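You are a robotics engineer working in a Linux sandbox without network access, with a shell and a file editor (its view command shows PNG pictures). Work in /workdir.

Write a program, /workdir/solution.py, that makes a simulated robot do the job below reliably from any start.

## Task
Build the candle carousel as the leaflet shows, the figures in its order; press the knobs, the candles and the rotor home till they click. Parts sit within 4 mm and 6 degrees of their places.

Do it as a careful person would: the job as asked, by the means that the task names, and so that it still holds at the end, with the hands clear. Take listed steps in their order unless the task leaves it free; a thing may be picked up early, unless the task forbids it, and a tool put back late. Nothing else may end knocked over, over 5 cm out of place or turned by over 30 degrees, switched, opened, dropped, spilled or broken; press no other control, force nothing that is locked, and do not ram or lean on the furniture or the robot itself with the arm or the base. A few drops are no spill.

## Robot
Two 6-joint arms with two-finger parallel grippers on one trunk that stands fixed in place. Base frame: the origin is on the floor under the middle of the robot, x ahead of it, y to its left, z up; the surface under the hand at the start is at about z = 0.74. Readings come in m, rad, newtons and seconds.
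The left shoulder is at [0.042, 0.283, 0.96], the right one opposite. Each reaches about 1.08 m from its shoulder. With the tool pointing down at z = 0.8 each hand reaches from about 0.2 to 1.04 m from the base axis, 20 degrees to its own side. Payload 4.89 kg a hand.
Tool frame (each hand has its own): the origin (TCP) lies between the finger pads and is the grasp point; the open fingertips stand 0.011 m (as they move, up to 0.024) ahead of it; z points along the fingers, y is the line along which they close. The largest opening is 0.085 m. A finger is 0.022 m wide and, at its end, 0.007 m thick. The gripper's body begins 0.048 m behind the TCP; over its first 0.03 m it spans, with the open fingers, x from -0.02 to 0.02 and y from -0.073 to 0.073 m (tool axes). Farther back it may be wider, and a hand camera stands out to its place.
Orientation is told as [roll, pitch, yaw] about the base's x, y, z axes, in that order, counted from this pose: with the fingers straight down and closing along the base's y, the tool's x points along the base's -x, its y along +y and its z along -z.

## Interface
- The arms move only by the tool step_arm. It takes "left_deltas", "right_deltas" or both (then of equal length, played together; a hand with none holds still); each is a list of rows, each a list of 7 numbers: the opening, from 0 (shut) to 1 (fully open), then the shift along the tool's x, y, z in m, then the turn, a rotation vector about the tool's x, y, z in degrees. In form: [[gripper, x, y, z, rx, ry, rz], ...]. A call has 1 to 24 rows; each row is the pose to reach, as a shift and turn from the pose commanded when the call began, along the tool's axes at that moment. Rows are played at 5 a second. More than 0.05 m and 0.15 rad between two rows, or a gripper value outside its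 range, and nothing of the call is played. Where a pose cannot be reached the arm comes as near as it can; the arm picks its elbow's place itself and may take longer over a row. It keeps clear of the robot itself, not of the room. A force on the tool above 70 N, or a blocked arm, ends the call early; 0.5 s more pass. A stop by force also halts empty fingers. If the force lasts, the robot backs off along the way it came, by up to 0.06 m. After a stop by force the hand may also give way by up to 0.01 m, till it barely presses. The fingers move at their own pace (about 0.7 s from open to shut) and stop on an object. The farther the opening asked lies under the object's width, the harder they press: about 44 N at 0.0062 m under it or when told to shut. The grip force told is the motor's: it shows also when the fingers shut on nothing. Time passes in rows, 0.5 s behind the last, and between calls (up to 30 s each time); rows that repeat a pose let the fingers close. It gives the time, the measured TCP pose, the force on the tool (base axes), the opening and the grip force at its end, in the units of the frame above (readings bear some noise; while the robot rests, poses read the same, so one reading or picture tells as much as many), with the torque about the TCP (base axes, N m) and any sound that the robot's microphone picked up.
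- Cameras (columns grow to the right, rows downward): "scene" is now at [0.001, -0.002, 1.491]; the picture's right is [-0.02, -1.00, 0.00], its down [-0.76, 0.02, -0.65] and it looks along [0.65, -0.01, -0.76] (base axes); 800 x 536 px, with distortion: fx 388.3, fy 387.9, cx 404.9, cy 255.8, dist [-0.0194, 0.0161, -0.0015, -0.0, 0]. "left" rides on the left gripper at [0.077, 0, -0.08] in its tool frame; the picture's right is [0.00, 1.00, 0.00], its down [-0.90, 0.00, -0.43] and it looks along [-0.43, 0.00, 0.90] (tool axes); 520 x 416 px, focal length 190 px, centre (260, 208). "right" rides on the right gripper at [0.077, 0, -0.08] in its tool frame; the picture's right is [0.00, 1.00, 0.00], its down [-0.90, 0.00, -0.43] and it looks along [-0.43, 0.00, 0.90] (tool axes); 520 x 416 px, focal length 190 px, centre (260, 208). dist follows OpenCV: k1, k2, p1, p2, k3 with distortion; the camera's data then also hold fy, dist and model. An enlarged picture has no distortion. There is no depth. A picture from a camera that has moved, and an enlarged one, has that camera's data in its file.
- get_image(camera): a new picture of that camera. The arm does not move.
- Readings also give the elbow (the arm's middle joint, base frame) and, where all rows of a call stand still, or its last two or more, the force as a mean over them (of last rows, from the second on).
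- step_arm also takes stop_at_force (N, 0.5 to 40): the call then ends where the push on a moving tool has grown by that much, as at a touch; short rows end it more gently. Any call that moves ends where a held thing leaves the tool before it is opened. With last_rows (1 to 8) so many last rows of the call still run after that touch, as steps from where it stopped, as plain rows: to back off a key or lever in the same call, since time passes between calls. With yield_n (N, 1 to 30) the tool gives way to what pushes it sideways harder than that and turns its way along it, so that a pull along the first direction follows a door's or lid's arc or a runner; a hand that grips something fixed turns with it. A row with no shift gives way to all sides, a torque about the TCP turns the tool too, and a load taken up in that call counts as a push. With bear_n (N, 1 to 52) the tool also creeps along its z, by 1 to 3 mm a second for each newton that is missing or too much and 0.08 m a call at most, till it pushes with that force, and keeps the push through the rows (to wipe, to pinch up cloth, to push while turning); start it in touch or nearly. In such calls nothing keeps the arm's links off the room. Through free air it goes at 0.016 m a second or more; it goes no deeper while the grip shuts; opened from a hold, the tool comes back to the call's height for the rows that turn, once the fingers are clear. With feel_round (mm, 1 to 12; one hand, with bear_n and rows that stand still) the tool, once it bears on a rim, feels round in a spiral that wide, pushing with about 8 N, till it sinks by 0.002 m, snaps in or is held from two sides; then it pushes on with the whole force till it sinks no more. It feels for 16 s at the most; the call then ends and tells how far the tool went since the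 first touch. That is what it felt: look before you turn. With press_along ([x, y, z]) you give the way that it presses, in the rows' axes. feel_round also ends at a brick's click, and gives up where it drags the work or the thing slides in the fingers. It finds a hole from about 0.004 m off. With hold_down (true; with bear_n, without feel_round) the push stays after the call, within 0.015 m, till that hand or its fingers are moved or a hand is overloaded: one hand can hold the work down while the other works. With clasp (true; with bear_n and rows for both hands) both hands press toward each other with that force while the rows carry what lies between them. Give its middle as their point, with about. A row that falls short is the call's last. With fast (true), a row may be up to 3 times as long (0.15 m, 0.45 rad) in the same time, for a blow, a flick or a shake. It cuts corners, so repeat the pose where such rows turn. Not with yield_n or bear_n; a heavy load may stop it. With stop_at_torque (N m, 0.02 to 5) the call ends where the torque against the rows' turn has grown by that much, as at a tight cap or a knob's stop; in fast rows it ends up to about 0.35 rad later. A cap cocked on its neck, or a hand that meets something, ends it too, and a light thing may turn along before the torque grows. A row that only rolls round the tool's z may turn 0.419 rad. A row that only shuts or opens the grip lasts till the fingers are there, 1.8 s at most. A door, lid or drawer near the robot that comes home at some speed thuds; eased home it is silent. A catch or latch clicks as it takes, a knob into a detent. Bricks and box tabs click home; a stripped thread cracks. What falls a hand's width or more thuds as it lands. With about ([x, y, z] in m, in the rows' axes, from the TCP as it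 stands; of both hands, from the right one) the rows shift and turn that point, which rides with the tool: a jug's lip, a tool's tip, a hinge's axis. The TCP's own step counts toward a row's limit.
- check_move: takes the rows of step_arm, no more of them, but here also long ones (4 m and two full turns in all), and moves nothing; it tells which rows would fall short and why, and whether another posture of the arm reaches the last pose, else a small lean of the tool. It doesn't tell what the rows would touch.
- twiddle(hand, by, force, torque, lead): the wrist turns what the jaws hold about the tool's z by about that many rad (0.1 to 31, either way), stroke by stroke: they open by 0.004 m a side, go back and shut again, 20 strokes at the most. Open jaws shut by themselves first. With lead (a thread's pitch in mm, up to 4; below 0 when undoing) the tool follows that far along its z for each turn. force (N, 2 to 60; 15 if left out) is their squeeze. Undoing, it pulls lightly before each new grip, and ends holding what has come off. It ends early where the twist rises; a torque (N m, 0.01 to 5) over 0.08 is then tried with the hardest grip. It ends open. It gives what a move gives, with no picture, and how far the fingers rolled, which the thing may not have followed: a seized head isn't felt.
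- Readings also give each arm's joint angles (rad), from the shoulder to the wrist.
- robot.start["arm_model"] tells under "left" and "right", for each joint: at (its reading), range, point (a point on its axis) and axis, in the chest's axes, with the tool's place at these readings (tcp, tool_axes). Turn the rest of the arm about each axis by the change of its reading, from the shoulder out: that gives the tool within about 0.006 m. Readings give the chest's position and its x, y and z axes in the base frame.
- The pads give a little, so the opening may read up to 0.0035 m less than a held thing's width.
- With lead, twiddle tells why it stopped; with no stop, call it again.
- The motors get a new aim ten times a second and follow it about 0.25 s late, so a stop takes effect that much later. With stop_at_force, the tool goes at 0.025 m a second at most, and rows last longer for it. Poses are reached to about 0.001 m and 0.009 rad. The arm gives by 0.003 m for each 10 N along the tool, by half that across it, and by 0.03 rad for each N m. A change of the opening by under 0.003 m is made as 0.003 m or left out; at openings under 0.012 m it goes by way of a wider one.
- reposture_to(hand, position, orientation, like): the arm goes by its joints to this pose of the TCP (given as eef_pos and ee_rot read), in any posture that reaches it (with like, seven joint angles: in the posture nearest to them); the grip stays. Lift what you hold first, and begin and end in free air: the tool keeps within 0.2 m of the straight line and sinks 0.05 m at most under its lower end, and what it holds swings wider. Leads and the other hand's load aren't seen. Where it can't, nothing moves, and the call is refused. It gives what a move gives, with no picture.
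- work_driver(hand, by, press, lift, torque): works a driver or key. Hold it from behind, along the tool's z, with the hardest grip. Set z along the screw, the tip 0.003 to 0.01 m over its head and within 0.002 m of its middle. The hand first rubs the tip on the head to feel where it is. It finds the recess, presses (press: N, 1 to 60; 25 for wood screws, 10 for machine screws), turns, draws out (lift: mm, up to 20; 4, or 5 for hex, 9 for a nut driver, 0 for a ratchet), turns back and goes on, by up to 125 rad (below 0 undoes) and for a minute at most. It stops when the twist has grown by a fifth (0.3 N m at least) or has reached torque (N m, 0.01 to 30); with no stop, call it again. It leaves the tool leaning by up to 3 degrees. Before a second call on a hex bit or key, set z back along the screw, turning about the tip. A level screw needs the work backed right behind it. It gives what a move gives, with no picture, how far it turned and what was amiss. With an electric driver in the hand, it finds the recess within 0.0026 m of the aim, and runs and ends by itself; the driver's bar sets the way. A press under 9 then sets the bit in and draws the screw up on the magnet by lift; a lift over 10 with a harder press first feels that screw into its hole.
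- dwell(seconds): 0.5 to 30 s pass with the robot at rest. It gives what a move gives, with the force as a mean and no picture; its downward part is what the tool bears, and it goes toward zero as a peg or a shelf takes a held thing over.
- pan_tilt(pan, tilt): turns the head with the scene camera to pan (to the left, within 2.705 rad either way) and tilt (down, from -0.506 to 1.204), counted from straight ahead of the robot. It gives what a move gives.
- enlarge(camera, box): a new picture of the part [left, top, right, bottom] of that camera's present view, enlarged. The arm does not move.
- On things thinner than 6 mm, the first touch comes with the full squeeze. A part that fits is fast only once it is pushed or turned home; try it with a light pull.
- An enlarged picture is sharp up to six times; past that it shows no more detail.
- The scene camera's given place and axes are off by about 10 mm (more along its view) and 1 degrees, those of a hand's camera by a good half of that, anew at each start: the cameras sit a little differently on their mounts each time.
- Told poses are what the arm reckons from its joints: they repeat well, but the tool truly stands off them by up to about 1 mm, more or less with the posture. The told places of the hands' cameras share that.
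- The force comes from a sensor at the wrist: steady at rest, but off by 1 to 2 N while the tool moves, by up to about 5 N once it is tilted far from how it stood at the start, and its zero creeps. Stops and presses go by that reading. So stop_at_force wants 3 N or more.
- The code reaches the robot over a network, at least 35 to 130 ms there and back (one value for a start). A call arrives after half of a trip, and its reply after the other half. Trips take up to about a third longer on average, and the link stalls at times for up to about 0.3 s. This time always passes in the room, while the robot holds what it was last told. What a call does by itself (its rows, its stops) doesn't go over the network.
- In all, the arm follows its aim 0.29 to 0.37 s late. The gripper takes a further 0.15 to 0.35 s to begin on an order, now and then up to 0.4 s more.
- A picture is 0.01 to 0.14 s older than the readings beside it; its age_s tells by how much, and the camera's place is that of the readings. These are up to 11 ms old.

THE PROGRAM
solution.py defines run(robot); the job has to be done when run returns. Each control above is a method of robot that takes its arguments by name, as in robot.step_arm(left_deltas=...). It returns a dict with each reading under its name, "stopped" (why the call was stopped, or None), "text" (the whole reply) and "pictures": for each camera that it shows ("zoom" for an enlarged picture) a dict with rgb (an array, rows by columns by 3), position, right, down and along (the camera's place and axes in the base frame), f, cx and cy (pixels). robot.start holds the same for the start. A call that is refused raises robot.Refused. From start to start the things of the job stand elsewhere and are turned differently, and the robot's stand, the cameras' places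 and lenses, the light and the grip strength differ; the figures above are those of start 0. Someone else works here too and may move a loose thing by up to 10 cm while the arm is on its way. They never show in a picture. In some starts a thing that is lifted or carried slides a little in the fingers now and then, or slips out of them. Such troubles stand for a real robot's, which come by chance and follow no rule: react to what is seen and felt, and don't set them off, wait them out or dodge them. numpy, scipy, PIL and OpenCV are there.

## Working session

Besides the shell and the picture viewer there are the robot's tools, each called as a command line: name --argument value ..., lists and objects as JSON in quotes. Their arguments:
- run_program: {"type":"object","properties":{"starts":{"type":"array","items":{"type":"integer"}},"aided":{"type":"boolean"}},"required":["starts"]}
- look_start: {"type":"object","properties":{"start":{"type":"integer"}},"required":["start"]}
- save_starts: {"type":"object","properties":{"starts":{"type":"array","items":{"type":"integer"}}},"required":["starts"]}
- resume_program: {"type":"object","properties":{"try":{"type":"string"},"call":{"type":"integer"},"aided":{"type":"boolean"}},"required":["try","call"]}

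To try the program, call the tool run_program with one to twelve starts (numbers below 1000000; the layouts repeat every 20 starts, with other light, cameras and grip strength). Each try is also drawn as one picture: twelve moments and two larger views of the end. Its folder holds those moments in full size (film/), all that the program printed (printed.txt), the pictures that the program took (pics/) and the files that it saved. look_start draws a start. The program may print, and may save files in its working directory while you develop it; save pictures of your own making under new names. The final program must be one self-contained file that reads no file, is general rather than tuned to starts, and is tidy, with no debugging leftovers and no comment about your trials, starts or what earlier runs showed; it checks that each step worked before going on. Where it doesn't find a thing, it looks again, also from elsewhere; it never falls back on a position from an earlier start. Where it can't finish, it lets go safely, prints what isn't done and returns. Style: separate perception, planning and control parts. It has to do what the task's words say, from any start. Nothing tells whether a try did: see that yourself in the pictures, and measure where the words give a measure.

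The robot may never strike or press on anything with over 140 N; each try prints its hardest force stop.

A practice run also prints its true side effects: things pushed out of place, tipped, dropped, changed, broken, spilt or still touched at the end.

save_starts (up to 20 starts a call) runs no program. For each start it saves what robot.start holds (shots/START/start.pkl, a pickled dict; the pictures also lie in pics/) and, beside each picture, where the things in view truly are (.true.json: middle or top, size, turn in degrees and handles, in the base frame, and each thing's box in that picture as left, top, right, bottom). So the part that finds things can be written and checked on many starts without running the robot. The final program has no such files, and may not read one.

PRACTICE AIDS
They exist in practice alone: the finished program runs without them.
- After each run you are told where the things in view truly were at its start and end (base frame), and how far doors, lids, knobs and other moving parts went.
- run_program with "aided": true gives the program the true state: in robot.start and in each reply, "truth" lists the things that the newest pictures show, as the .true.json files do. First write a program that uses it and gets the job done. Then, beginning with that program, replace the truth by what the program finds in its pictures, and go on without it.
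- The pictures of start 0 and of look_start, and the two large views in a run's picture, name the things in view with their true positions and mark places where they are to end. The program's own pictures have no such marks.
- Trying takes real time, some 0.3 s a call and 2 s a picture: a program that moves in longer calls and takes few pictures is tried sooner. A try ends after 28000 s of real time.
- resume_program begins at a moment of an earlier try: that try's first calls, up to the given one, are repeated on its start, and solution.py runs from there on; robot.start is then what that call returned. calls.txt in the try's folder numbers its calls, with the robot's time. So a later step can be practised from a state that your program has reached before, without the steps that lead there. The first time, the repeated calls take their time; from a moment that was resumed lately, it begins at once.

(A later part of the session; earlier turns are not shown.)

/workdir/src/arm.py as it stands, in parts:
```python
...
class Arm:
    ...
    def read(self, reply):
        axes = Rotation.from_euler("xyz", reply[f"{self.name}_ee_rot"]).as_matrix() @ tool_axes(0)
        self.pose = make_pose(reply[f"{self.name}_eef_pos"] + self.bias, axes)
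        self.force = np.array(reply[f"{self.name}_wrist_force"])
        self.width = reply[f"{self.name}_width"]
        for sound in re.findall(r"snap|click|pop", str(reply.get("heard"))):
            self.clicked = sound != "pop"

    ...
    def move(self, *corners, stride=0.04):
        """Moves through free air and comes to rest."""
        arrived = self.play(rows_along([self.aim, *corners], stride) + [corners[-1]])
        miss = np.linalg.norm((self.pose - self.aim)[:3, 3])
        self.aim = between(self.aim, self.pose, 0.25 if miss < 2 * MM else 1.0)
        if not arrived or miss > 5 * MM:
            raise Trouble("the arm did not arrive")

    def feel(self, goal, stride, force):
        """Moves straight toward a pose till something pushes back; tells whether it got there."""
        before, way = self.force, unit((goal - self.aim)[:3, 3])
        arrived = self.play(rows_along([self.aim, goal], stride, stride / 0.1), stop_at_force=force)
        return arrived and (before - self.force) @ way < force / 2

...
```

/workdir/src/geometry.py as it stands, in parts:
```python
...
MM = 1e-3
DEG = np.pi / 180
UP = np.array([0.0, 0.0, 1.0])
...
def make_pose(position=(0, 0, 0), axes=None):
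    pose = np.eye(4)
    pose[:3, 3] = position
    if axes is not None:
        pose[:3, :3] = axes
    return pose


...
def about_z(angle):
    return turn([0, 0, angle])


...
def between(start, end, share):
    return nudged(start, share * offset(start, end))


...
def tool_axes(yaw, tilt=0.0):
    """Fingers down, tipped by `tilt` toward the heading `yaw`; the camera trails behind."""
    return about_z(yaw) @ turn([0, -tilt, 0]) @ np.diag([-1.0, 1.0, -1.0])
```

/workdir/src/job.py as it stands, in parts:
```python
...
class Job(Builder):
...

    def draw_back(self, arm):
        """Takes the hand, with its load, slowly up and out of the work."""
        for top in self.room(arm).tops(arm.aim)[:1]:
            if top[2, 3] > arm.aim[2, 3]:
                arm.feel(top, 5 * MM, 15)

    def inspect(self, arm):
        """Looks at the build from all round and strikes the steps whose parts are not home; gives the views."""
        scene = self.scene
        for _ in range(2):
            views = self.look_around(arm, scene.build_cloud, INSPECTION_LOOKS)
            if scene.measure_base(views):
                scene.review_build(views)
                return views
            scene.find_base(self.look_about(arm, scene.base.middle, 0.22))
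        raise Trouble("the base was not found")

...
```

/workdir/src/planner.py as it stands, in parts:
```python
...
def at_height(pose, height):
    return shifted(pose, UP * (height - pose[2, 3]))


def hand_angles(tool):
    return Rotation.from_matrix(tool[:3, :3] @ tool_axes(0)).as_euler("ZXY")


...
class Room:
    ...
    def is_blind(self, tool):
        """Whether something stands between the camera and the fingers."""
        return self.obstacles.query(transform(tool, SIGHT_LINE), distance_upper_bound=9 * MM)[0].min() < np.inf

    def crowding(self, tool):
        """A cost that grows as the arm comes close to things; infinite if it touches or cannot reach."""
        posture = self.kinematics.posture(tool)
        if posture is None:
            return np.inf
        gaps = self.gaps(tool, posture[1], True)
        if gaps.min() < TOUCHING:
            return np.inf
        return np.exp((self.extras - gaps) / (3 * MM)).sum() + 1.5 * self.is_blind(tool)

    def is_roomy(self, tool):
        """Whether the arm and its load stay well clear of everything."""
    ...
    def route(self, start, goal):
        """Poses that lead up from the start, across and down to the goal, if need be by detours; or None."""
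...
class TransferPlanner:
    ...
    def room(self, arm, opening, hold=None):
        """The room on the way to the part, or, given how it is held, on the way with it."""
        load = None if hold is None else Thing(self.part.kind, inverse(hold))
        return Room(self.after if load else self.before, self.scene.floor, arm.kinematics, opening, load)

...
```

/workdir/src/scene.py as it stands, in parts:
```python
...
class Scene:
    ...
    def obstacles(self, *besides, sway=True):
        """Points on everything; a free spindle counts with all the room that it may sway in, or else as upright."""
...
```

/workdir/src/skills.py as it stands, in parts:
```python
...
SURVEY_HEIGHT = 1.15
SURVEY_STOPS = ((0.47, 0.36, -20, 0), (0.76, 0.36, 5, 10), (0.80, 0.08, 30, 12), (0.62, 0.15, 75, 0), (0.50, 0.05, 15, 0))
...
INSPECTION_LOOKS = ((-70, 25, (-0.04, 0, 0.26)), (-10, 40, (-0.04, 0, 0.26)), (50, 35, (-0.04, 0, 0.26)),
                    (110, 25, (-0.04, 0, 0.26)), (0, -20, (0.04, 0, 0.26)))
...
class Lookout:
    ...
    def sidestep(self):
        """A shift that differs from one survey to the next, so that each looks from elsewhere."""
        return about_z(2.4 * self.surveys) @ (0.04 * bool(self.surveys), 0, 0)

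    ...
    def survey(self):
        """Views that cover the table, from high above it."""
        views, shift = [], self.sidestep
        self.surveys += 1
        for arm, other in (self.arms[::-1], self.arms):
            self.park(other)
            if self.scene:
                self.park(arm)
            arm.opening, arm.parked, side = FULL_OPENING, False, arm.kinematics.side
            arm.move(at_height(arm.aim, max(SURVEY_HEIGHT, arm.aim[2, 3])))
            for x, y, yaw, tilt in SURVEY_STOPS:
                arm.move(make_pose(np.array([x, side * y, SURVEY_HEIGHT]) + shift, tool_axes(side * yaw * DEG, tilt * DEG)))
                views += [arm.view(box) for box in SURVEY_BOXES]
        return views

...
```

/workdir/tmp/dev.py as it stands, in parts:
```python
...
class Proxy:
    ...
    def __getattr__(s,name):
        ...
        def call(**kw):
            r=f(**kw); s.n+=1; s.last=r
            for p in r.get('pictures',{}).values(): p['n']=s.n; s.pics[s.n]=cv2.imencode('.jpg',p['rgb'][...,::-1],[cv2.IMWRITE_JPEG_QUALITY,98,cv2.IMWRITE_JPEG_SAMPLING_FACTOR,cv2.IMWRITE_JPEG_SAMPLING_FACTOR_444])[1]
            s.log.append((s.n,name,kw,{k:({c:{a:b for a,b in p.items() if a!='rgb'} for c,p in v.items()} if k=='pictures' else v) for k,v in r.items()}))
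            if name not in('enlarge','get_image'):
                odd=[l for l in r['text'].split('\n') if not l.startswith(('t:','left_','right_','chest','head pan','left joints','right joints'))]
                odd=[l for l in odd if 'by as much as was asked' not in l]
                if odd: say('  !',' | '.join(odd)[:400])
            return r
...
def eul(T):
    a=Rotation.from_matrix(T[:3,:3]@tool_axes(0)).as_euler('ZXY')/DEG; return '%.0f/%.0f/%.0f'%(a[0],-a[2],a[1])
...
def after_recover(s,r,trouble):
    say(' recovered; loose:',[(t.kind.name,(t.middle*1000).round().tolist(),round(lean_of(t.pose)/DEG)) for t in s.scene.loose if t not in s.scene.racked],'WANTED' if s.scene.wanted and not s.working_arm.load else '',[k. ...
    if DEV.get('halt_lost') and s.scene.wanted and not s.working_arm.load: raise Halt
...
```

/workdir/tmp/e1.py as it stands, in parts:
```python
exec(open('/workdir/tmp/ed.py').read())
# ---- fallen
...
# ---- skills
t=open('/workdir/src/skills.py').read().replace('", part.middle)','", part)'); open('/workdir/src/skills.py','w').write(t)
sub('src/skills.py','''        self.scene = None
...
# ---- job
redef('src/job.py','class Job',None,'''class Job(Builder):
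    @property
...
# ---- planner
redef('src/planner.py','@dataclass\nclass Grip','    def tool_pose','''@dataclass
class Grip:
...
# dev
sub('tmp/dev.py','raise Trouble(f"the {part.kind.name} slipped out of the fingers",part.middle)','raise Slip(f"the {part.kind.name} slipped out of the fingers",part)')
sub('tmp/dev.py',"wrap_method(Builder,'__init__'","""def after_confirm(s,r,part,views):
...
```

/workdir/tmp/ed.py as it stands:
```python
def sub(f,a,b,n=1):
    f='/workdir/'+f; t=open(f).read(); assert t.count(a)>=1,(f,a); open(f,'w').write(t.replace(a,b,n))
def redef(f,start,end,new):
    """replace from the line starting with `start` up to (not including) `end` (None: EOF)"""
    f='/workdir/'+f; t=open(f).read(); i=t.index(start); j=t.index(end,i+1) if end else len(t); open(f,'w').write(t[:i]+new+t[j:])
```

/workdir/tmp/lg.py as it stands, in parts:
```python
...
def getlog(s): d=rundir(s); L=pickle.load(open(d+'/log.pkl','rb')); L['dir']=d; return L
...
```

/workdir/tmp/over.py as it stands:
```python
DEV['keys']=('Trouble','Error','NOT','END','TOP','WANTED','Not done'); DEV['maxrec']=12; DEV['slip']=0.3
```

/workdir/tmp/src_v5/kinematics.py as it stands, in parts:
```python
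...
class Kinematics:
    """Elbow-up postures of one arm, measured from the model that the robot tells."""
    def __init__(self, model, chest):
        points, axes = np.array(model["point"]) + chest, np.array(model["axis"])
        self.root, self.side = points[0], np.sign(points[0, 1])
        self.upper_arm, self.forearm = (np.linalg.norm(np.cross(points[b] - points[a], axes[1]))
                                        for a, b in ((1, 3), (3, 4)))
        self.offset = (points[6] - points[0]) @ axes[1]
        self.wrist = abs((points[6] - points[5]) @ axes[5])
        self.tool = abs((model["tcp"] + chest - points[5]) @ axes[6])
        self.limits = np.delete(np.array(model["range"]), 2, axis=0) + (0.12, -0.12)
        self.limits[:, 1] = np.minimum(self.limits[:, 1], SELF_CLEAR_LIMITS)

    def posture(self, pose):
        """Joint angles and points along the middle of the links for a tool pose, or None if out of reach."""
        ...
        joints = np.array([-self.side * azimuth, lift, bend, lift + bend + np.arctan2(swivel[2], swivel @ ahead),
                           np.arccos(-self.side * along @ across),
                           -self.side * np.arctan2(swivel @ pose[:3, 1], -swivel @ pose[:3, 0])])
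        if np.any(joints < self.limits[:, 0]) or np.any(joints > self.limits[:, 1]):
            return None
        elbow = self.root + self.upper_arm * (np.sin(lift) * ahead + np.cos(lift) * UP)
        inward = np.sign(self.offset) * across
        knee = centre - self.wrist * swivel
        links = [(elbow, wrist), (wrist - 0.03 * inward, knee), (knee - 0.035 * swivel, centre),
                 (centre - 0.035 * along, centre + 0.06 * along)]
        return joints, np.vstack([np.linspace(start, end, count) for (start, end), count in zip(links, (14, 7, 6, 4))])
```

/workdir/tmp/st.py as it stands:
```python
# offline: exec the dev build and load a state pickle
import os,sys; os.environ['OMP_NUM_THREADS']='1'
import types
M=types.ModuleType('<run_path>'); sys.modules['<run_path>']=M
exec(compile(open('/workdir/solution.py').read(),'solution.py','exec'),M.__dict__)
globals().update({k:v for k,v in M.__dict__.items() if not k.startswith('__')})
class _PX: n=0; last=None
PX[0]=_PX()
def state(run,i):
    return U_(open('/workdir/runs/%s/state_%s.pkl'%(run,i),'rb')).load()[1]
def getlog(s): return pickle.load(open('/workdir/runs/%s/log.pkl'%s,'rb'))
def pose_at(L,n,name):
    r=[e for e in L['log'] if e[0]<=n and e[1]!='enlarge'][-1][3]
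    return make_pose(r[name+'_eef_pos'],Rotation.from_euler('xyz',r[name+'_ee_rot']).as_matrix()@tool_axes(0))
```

```bash
cd /workdir; cat > tmp/e2.py <<'EOF'
exec(open('/workdir/tmp/ed.py').read())
sub('src/kinematics.py','''        self.offset = (points[6] - points[0]) @ axes[1]
''','''        self.offset, self.shoulder = ((points[joint] - points[0]) @ axes[1] for joint in (6, 1))
''')
sub('src/kinematics.py','''        links = [(elbow, wrist), (wrist - 0.03 * inward, knee), (knee - 0.035 * swivel, centre),
                 (centre - 0.035 * along, centre + 0.06 * along)]
        return joints, np.vstack([np.linspace(start, end, count) for (start, end), count in zip(links, (14, 7, 6, 4))])''','''        beside = self.shoulder * across - 0.015 * UP
        links = [(self.root + beside, elbow + beside, 14), (elbow, wrist, 14), (wrist - 0.03 * inward, knee, 7),
                 (knee - 0.035 * swivel, centre, 6), (centre - 0.035 * along, centre + 0.06 * along, 4)]
        return joints, np.vstack([np.linspace(*link) for link in links])

    def leeway(self, joints):
        """How far a posture is from the nearest limit."""
        return min((joints - self.limits[:, 0]).min(), (self.limits[:, 1] - joints).min(), joints[2] - 0.25)''')
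sub('src/planner.py','''        """A cost that grows as the arm comes close to things; infinite if it touches or cannot reach."""''','''        """A cost that grows as the arm comes close to things or to its limits; infinite if it meets either."""''')
sub('src/planner.py','''        return np.exp((self.extras - gaps) / (3 * MM)).sum() + 1.5 * self.is_blind(tool)''','''        strain = 3 * np.exp(-self.kinematics.leeway(posture[0]) / 0.05)
        return np.exp((self.extras - gaps) / (3 * MM)).sum() + strain + 1.5 * self.is_blind(tool)''')
sub('src/skills.py','''        return about_z(2.4 * self.surveys) @ (0.04 * bool(self.surveys), 0, 0)''','''        return np.array([0.62, 0.41, 0]) * self.surveys % 1 * (-0.05, 0.05, 0)''')
sub('src/skills.py','''arm.move(make_pose(np.array([x, side * y, SURVEY_HEIGHT]) + shift, tool_axes(side * yaw * DEG, tilt * DEG)))''','''arm.move(make_pose(((x, y, SURVEY_HEIGHT) + shift) * (1, side, 1), tool_axes(side * yaw * DEG, tilt * DEG)))''')
redef('src/job.py','    def draw_back','    def inspect','''    def draw_back(self, arm):
        """Takes the hand, with its load, slowly up and out of the work; from the rim of its reach, inward as well."""
        tops = self.room(arm).tops(arm.aim)
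        if not tops:
            arm.feel(at_height(arm.aim, max(SURVEY_HEIGHT - 0.05, arm.aim[2, 3])), 5 * MM, 15)
            middle = make_pose((0.55, 0.25 * arm.kinematics.side, SURVEY_HEIGHT), tool_axes(hand_angles(arm.aim)[0]))
            arm.feel(between(arm.aim, middle, 0.4), 5 * MM, 15)
        elif tops[0][2, 3] > arm.aim[2, 3]:
            arm.feel(tops[0], 5 * MM, 15)

''')
sub('tmp/dev.py',"odd=[l for l in odd if 'by as much as was asked' not in l]","odd=[l for l in odd if 'by as much as was asked' not in l and not l.startswith(('hardest press','stops so far'))]")
EOF
python tmp/e2.py; ./mk ""; cat > tmp/a9.py <<'EOF'
exec(open('tmp/dr.py').read())
np.set_printoptions(precision=2)
job=state('025_start28','r3'); s=job.scene; L=getlog('025_start28'); tree=s.obstacles()
for name in ('right','left'):
    K=Kinematics(L['start']['arm_model'][name],np.array(L['start']['chest position'])); side=K.side; print(K.shoulder,K.offset)
    for sh in ((0,0,0),(-.05,0,0),(0,.05,0),(-.05,.05,0)):
        for x,y,yaw,tilt in SURVEY_STOPS:
            p=K.posture(make_pose((np.array((x,y,SURVEY_HEIGHT))+sh)*(1,side,1),tool_axes(side*yaw*DEG,tilt*DEG)))
            print(p and '%.2f/%.0f'%(K.leeway(p[0]),tree.query(p[1])[0].min()*1000),end='  ')
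        print()
EOF
python tmp/a9.py; grep -h "CONFIRM\|FORCED\|Trouble\| plan \|built " runs/025_start2[59]/full.txt | cut -c1-170
```

```text
2697 lines
0.13799398 0.13401788
0.89/157  0.90/126  0.25/115  0.64/182  0.41/224  
0.81/155  0.99/138  0.54/149  0.62/196  0.36/237  
0.88/141  0.91/118  0.41/125  0.72/176  0.49/219  
0.80/138  1.07/128  0.60/152  0.71/188  0.45/230  
-0.13796330999999998 -0.13409371
0.89/203  0.90/185  0.25/150  0.64/220  0.41/259  
0.81/203  0.99/192  0.54/181  0.62/232  0.36/274  
0.88/194  0.91/183  0.41/165  0.72/215  0.49/255  
0.80/193  1.07/188  0.60/188  0.71/226  0.45/267  
[59]  plan bearing left pick -90/-0/0 place -90/0/-0 cost 0.2 
[93]  built bearing [-0.  -0.4  0. ] lean 0.2
[93]  plan spindle left pick -79/30/0 place -75/30/-0 cost 0.4 
[97]  plan spindle left pick -79/30/-0 place -75/30/-0 cost 0.4 
[131]  built spindle [ 0.4 -0.3  0. ] lean 3.1
[131]  plan turntable left pick -89/42/0 place -60/45/-0 cost 0.9 
[171]  built turntable [0.4 0.1 0. ] lean 3.1
[171]  plan gnome left pick -75/25/0 place -15/27/-2 cost 0.9 
[225]  built gnome [-0.2  0.1 -0. ] lean 6.4
[225]  plan snowman left pick -75/35/0 place -120/33/7 cost 0.9 
[236]   FORCED SLIP snowman [ 551. -200.  816.]
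Trouble: the snowman slipped out of the fingers.
[294]   CONFIRM snowman 4 [ 544. -217.  765.] lean 0 q0.81 -> [([544.0, -216.0, 765.0], 0, 0.81)]
[294]  plan snowman right pick -144/35/0 place -120/33/6 cost 0.9 
[349]  built snowman [-0.9  0.8 -0. ] lean 5.4
[349]  plan fir right pick 105/35/0 place 105/30/-2 cost 1.3 
[361]   FORCED SLIP fir [421. -20. 792.]
Trouble: the fir slipped out of the fingers.
[426]   CONFIRM fir 4 [420. -21. 766.] lean 0 q0.77 -> [([421.0, -21.0, 766.0], 0, 0.66)]
[426]  plan fir right pick 101/35/0 place 105/30/-3 cost 1.2 
[481]  built fir [ 0.4 -0.2 -0. ] lean 4.3
[481]  plan post right pick 131/-0/0 place 135/-0/0 cost 0.3 
[485]  plan post right pick 131/-0/0 place 135/-0/0 cost 0.3 
[519]  built post [-0.2  0.2  0. ] lean 0.5
[519]  plan post right pick -139/-0/0 place -135/0/0 cost 0.3 
[524]  plan post right pick -139/0/0 place -135/0/0 cost 0.3 
[534]   FORCED SLIP post [ 719. -213.  845.]
Trouble: the post slipped out of the fingers.
Trouble: the arm did not arrive.
Trouble: the base was not found.
Trouble: the base was not found.
Trouble: the base was not found.
Trouble: the base was not found.
Trouble: the base was not found.
[59]  plan bearing left pick -0/-0/0 place -4/-0/-0 cost 0.2 
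[93]  built bearing [-0.3  0.7  0. ] lean 0.2
[93]  plan spindle left pick -76/30/0 place -79/30/-0 cost 0.4 
[104]   FORCED SLIP spindle [ 755. -176.  913.]
Trouble: the spindle slipped out of the fingers.
[161]   CONFIRM spindle 3 [ 790. -236.  832.] lean 0 q0.91 -> [([790.0, -236.0, 833.0], 0, 0.92)]
[161]  plan spindle right pick 88/-0/0 place 86/-0/0 cost 0.2 
[196]  built spindle [-0.1  0.2  0. ] lean 0.1
[196]  plan turntable right pick 22/42/0 place 41/42/-0 cost 0.9 
[236]  built turntable [-0.6  0.1  0. ] lean 3.1
[236]  plan gnome right pick -0/35/0 place -4/32/-1 cost 0.9 
[292]  built gnome [0.6 0.2 0. ] lean 6.0
[292]  plan snowman left pick -60/35/0 place -124/32/6 cost 1.3 
[351]  built snowman [-0.2 -0.8  0. ] lean 5.3
[351]  plan fir right pick -150/15/0 place -150/15/0 cost 0.6 STAGING
[373]  plan fir right pick 105/35/-0 place 116/29/0 cost 1.0 
[430]  built fir [-0.7  0.9  0. ] lean 4.3
[430]  plan post right pick 44/-0/0 place 41/-0/-0 cost 0.3 
[441]   FORCED SLIP post [ 790. -305.  964.]
Trouble: the post slipped out of the fingers.
[501]   CONFIRM post 3 [ 793. -280.  768.] lean 90 q0.86 -> [([793.0, -279.0, 768.0], 90, 0.88)]
[501]  plan post right pick -11/0/0 place -15/-0/0 cost 1.2 STAGING
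[512]   FORCED SLIP post [ 760. -279.  871.]
Trouble: the post slipped out of the fingers.
Trouble: the arm did not arrive.
Trouble: the base was not found.
Trouble: the base was not found.
Trouble: the base was not found.
Trouble: the base was not found.
```

```bash
cd /workdir; ./mk "DEV['keys']=('Trouble','Error','NOT','END','TOP','WANTED','Not done'); DEV['maxrec']=14; DEV['slip']=0.3"; sed -i "s/\[(t.kind.name,(t.middle\*1000).round().tolist(),round(lean_of(t.pose)\/DEG)) for t in s.scene.loose if t not in s.scene.racked\],'WANTED'/'WANTED'/" tmp/dev.py; ./mk "$(cat tmp/over.py)"
```

```text
2697 lines
2697 lines
```

run_program --starts '[28,25,27,29]'

```text
start 28: the program ran to its end; ended at 1575 s after 1000 calls; force stops 0; side effects: none; picture: runs/026_start28/film.png
truly, at the start (base frame, m): carousel base middle [0.585, -0.07, 0.756], turned 90.0 degrees; spindle bearing middle [0.683, 0.102, 0.749], turned 135.0 degrees; carousel spindle middle [0.465, 0.17, 0.832], turned -88.0 degrees; carousel turntable middle [0.848, -0.163, 0.752], turned -61.0 degrees; wooden fir middle [0.589, 0.249, 0.766], turned 102.0 degrees; wooden snowman middle [0.711, 0.178, 0.763], turned -55.0 degrees; wooden gnome middle [0.355, 0.226, 0.766], turned 54.0 degrees; carousel post middle [0.468, 0.101, 0.819], turned -88.0 degrees; carousel post middle [0.462, 0.239, 0.819], turned -88.0 degrees; carousel crossbar middle [0.436, -0.029, 0.745], turned 101.0 degrees; post knob middle [0.74, -0.14, 0.749], turned -142.0 degrees; post knob middle [0.796, -0.02, 0.749], turned -124.0 degrees; carousel rotor middle [0.601, -0.298, 0.761], turned 179.0 degrees; carousel candle middle [0.52, 0.103, 0.778], turned -88.0 degrees; carousel candle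 middle [0.518, 0.149, 0.778], turned -88.0 degrees; carousel candle middle [0.516, 0.195, 0.778], turned -88.0 degrees
truly, at the end (base frame, m): carousel base middle [0.585, -0.07, 0.756], turned 90.0 degrees; spindle bearing middle [0.585, -0.07, 0.767], turned 125.0 degrees; carousel spindle middle [0.592, -0.071, 0.85], turned -91.0 degrees; carousel turntable middle [0.587, -0.07, 0.796], turned -90.0 degrees; wooden fir middle [0.553, -0.07, 0.82], turned 109.0 degrees; wooden snowman middle [0.606, -0.101, 0.813], turned -42.0 degrees; wooden gnome middle [0.608, -0.039, 0.816], turned 85.0 degrees; carousel post middle [0.586, -0.144, 0.832], turned -90.0 degrees; carousel post middle [0.585, 0.004, 0.832], turned -90.0 degrees; carousel crossbar middle [0.438, -0.029, 0.745], turned 103.0 degrees; post knob middle [0.839, -0.179, 0.749], turned -154.0 degrees; post knob middle [0.796, -0.02, 0.749], turned -124.0 degrees; carousel rotor middle [0.601, -0.298, 0.761], turned 179.0 degrees; carousel candle middle [0.519, 0.103, 0.778], turned -88.0 degrees; carousel candle middle [0.517, 0.149, 0.778], turned -88.0 degrees; carousel candle middle [0.515, 0.195, 0.778], turned -88.0 degrees
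le: the bearing slipped out of the fingers.
Trouble: the turntable slipped out of the fingers.
Trouble: the snowman is not home.
Trouble: the fir slipped out of the fingers.
Trouble: the fir is not where it was.
Trouble: the fir is not where it was.
Trouble: the fingers missed the fir.
Trouble: the crossbar slipped out of the fingers.
Trouble: the base was not found.
Trouble: the base was not found.
Trouble: the base was not found.
Trouble: the base was not found.
Trouble: the base was not found.
Trouble: the base was not found.
Not done: crossbar, knob, knob, candle, candle, candle, candle, rotor.
END t=1575 open ['crossbar', 'knob', 'knob', 'candle', 'candle', 'candle', 'candle', 'rotor']

real 1754 s, cpu 167, calls 1000, pics 408

start 25: the program ran to its end; ended at 845 s after 593 calls; force stops 0; side effects: none; picture: runs/026_start25/film.png
truly, at the start (base frame, m): carousel base middle [0.622, -0.033, 0.756], turned -90.0 degrees; spindle bearing middle [0.531, -0.299, 0.749], turned 68.0 degrees; carousel spindle middle [0.733, -0.282, 0.832], turned 101.0 degrees; carousel turntable middle [0.424, 0.143, 0.752], turned 1.0 degrees; wooden fir middle [0.421, -0.021, 0.766], turned -168.0 degrees; wooden snowman middle [0.545, -0.219, 0.763], turned 104.0 degrees; wooden gnome middle [0.498, -0.367, 0.766], turned -91.0 degrees; carousel post middle [0.72, -0.215, 0.819], turned 101.0 degrees; carousel post middle [0.747, -0.35, 0.819], turned 101.0 degrees; carousel crossbar middle [0.765, -0.03, 0.745], turned -90.0 degrees; post knob middle [0.81, -0.333, 0.749], turned 113.0 degrees; post knob middle [0.443, -0.139, 0.749], turned 138.0 degrees; carousel rotor middle [0.683, 0.225, 0.761], turned 171.0 degrees; carousel candle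 middle [0.669, -0.225, 0.778], turned 101.0 degrees; carousel candle middle [0.678, -0.27, 0.778], turned 101.0 degrees; carousel candle middle [0.687, -0.315, 0.778], turned 101.0 degrees
truly, at the end (base frame, m): carousel base middle [0.622, -0.033, 0.756], turned -90.0 degrees; spindle bearing middle [0.622, -0.034, 0.767], turned 71.0 degrees; carousel spindle middle [0.616, -0.031, 0.85], turned 106.0 degrees; carousel turntable middle [0.62, -0.033, 0.796], turned 30.0 degrees; wooden fir middle [0.636, -0.064, 0.819], turned -178.0 degrees; wooden snowman middle [0.637, -0.001, 0.815], turned -56.0 degrees; wooden gnome middle [0.582, -0.033, 0.814], turned -32.0 degrees; carousel post middle [0.719, -0.215, 0.819], turned 101.0 degrees; carousel post middle [0.621, 0.041, 0.832], turned 106.0 degrees; carousel crossbar middle [0.765, -0.03, 0.745], turned -90.0 degrees; post knob middle [0.81, -0.333, 0.749], turned 113.0 degrees; post knob middle [0.443, -0.139, 0.749], turned 138.0 degrees; carousel rotor middle [0.683, 0.225, 0.761], turned 171.0 degrees; carousel candle middle [0.669, -0.225, 0.778], turned 101.0 degrees; carousel candle middle [0.678, -0.27, 0.778], turned 101.0 degrees; carousel candle middle [0.687, -0.315, 0.778], turned 101.0 degrees
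Trouble: the snowman slipped out of the fingers.
Trouble: the fir slipped out of the fingers.
Trouble: the post slipped out of the fingers.
Trouble: the base was not found.
Trouble: the base was not found.
Trouble: the base was not found.
Trouble: the base was not found.
Trouble: the base was not found.
Trouble: the base was not found.
Not done: post, crossbar, knob, knob, candle, candle, candle, candle, rotor.
END t=845 open ['post', 'crossbar', 'knob', 'knob', 'candle', 'candle', 'candle', 'candle', 'rotor']

real 969 s, cpu 97, calls 593, pics 245

start 27: the program ran to its end; ended at 1602 s after 1146 calls; force stops 0; side effects: none; picture: runs/026_start27/film.png
truly, at the start (base frame, m): carousel base middle [0.518, -0.02, 0.756], turned -1.0 degrees; spindle bearing middle [0.597, -0.309, 0.749], turned 121.0 degrees; carousel spindle middle [0.757, -0.238, 0.832], turned 94.0 degrees; carousel turntable middle [0.54, 0.168, 0.752], turned -73.0 degrees; wooden fir middle [0.866, -0.394, 0.766], turned 148.0 degrees; wooden snowman middle [0.634, -0.17, 0.763], turned 145.0 degrees; wooden gnome middle [0.62, -0.359, 0.766], turned -85.0 degrees; carousel post middle [0.752, -0.17, 0.819], turned 94.0 degrees; carousel post middle [0.762, -0.307, 0.819], turned 94.0 degrees; carousel crossbar middle [0.726, -0.062, 0.745], turned 18.0 degrees; post knob middle [0.66, 0.028, 0.749], turned 78.0 degrees; post knob middle [0.621, -0.255, 0.749], turned -63.0 degrees; carousel rotor middle [0.725, 0.227, 0.761], turned 108.0 degrees; carousel candle middle [0.701, -0.173, 0.778], turned 94.0 degrees; carousel candle middle [0.704, -0.219, 0.778], turned 94.0 degrees; carousel candle middle [0.707, -0.265, 0.778], turned 94.0 degrees
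truly, at the end (base frame, m): carousel base middle [0.518, -0.02, 0.756], turned -1.0 degrees; spindle bearing middle [0.518, -0.02, 0.767], turned 121.0 degrees; carousel spindle middle [0.52, -0.021, 0.85], turned 88.0 degrees; carousel turntable middle [0.519, -0.021, 0.796], turned -62.0 degrees; wooden fir middle [0.488, -0.038, 0.817], turned -93.0 degrees; wooden snowman middle [0.551, -0.04, 0.814], turned -125.0 degrees; wooden gnome middle [0.521, 0.016, 0.817], turned -71.0 degrees; carousel post middle [0.445, -0.018, 0.832], turned 89.0 degrees; carousel post middle [0.592, -0.021, 0.832], turned 89.0 degrees; carousel crossbar middle [0.519, -0.02, 0.888], turned -1.0 degrees; post knob middle [0.592, -0.021, 0.906], turned -46.0 degrees; post knob middle [0.445, -0.018, 0.906], turned 59.0 degrees; carousel rotor middle [0.521, -0.021, 0.947], turned 89.0 degrees; carousel candle middle [0.57, -0.083, 0.791], turned 74.0 degrees; carousel candle middle [0.464, -0.082, 0.791], turned 19.0 degrees; carousel candle middle [0.466, 0.044, 0.791], turned 104.0 degrees
Trouble: the turntable slipped out of the fingers.
Trouble: the candle slipped out of the fingers.
Trouble: the candle slipped out of the fingers.
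Trouble: the candle slipped out of the fingers.
Trouble: the candle slipped out of the fingers.
END t=1602 open []

real 1986 s, cpu 183, calls 1146, pics 470

start 29: the program ran to its end; ended at 248 s after 144 calls; force stops 0; side effects: none; picture: runs/026_start29/film.png
truly, at the start (base frame, m): carousel base middle [0.669, 0.036, 0.756], turned -94.0 degrees; spindle bearing middle [0.663, -0.143, 0.749], turned -178.0 degrees; carousel spindle middle [0.79, -0.235, 0.832], turned 89.0 degrees; carousel turntable middle [0.61, 0.234, 0.752], turned -113.0 degrees; wooden fir middle [0.861, -0.381, 0.766], turned 135.0 degrees; wooden snowman middle [0.614, -0.143, 0.763], turned -136.0 degrees; wooden gnome middle [0.604, -0.258, 0.766], turned -84.0 degrees; carousel post middle [0.791, -0.166, 0.819], turned 89.0 degrees; carousel post middle [0.788, -0.304, 0.819], turned 89.0 degrees; carousel crossbar middle [0.83, -0.036, 0.745], turned -85.0 degrees; post knob middle [0.582, -0.193, 0.749], turned -41.0 degrees; post knob middle [0.521, 0.034, 0.749], turned 154.0 degrees; carousel rotor middle [0.78, 0.235, 0.761], turned 90.0 degrees; carousel candle middle [0.739, -0.164, 0.778], turned 89.0 degrees; carousel candle middle [0.738, -0.21, 0.778], turned 89.0 degrees; carousel candle middle [0.737, -0.256, 0.778], turned 89.0 degrees
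truly, at the end (base frame, m): carousel base middle [0.669, 0.036, 0.756], turned -94.0 degrees; spindle bearing middle [0.669, 0.036, 0.767], turned 179.0 degrees; carousel spindle middle [0.793, -0.235, 0.833], turned 87.0 degrees; carousel turntable middle [0.61, 0.234, 0.752], turned -113.0 degrees; wooden fir middle [0.861, -0.381, 0.766], turned 135.0 degrees; wooden snowman middle [0.614, -0.143, 0.763], turned -136.0 degrees; wooden gnome middle [0.604, -0.258, 0.766], turned -84.0 degrees; carousel post middle [0.791, -0.166, 0.819], turned 89.0 degrees; carousel post middle [0.788, -0.304, 0.819], turned 89.0 degrees; carousel crossbar middle [0.83, -0.036, 0.745], turned -85.0 degrees; post knob middle [0.582, -0.193, 0.749], turned -41.0 degrees; post knob middle [0.521, 0.034, 0.749], turned 154.0 degrees; carousel rotor middle [0.78, 0.235, 0.761], turned 90.0 degrees; carousel candle middle [0.739, -0.164, 0.778], turned 89.0 degrees; carousel candle middle [0.738, -0.21, 0.778], turned 89.0 degrees; carousel candle middle [0.737, -0.256, 0.778], turned 89.0 degrees
Trouble: the spindle slipped out of the fingers.
Trouble: the base was not found.
Trouble: the base was not found.
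Trouble: the base was not found.
Trouble: the base was not found.
Trouble: the base was not found.
Trouble: the base was not found.
Not done: spindle, turntable, gnome, snowman, fir, post, post, crossbar, knob, knob, candle, candle, candle, candle, rotor.
END t=248 open ['spindle', 'turntable', 'gnome', 'snowman', 'fir', 'post', 'post', 'crossbar', 'knob', 'knob', 'candle', 'candle', 'candle', 'candle', 'rotor']

real 287 s, cpu 33, calls 144, pics 47
```

```bash
cd /workdir; cat > tmp/a9.py <<'EOF'
exec(open('tmp/dr.py').read())
np.set_printoptions(precision=3)
for run,r in (('026_start29','r2'),('026_start25','r4'),('026_start28','r9')):
    job=state(run,r); s=job.scene; a=job.working_arm; room=job.room(a); print(run,a.name,a.aim[:3,3],eul(a.aim),s.headroom,len(room.tops(a.aim)),room.is_roomy(a.aim))
    pts=s.build_cloud; middle=(pts.min(0)+pts.max(0))/2
    for yaw,tilt,sight in INSPECTION_LOOKS:
        axes = tool_axes(-a.kinematics.side * yaw * DEG, tilt * DEG); out=[]
        for scale in np.arange(1,2,.15):
            tool=make_pose(middle - axes @ (a.camera.mount[:3, 3] + scale * np.array(sight)), axes)
            out.append((round(float(tool[2,3]),2),bool(room.is_roomy(tool)),bool(room.is_roomy(tool) and room.route(a.aim,tool))))
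        print('  ',[o[0] for o in out],''.join('x' if o[2] else 'r' if o[1] else '.' for o in out))
EOF
python tmp/a9.py; grep -A22 "FORCED SLIP spindle" runs/026_start29/full.txt | cut -c1-200
```

```text
026_start29 left [ 0.672 -0.003  1.12 ] -62/18/0 0.195 0 False
   [0.94, 0.97, 1.0, 1.03, 1.07, 1.1, 1.13] .......
   [0.92, 0.94, 0.97, 1.0, 1.02, 1.05, 1.07] .......
   [0.93, 0.95, 0.98, 1.01, 1.04, 1.07, 1.1] .......
   [0.94, 0.97, 1.0, 1.03, 1.07, 1.1, 1.13] .......
   [0.89, 0.92, 0.96, 0.99, 1.02, 1.06, 1.09] .......
026_start25 right [ 0.652 -0.228  1.12 ] 41/-0/0 0.16799999999999998 0 False
   [1.02, 1.05, 1.08, 1.12, 1.15, 1.18, 1.22] .......
   [1.0, 1.03, 1.05, 1.08, 1.11, 1.13, 1.16] .......
   [1.01, 1.04, 1.07, 1.09, 1.12, 1.15, 1.18] .......
   [1.02, 1.05, 1.08, 1.12, 1.15, 1.18, 1.22] .......
   [0.97, 1.0, 1.04, 1.07, 1.11, 1.14, 1.18] .......
026_start28 left [0.482 0.082 1.12 ] 101/0/-0 0.19762882648939611 0 False
   [1.02, 1.05, 1.08, 1.11, 1.15, 1.18, 1.21] .......
   [1.0, 1.03, 1.05, 1.08, 1.1, 1.13, 1.16] .......
   [1.01, 1.03, 1.06, 1.09, 1.12, 1.15, 1.18] .......
   [1.02, 1.05, 1.08, 1.11, 1.15, 1.18, 1.21] .......
   [0.97, 1.0, 1.04, 1.07, 1.11, 1.14, 1.17] .......
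[104]   FORCED SLIP spindle [ 756. -178.  912.]
Trouble: the spindle slipped out of the fingers.
Trouble: the base was not found.
Trouble: the base was not found.
Trouble: the base was not found.
Trouble: the base was not found.
Trouble: the base was not found.
Trouble: the base was not found.
Not done: spindle, turntable, gnome, snowman, fir, post, post, crossbar, knob, knob, candle, candle, candle, candle, rotor.
END t=248 open ['spindle', 'turntable', 'gnome', 'snowman', 'fir', 'post', 'post', 'crossbar', 'knob', 'knob', 'candle', 'candle', 'candle', 'candle', 'rotor']
```

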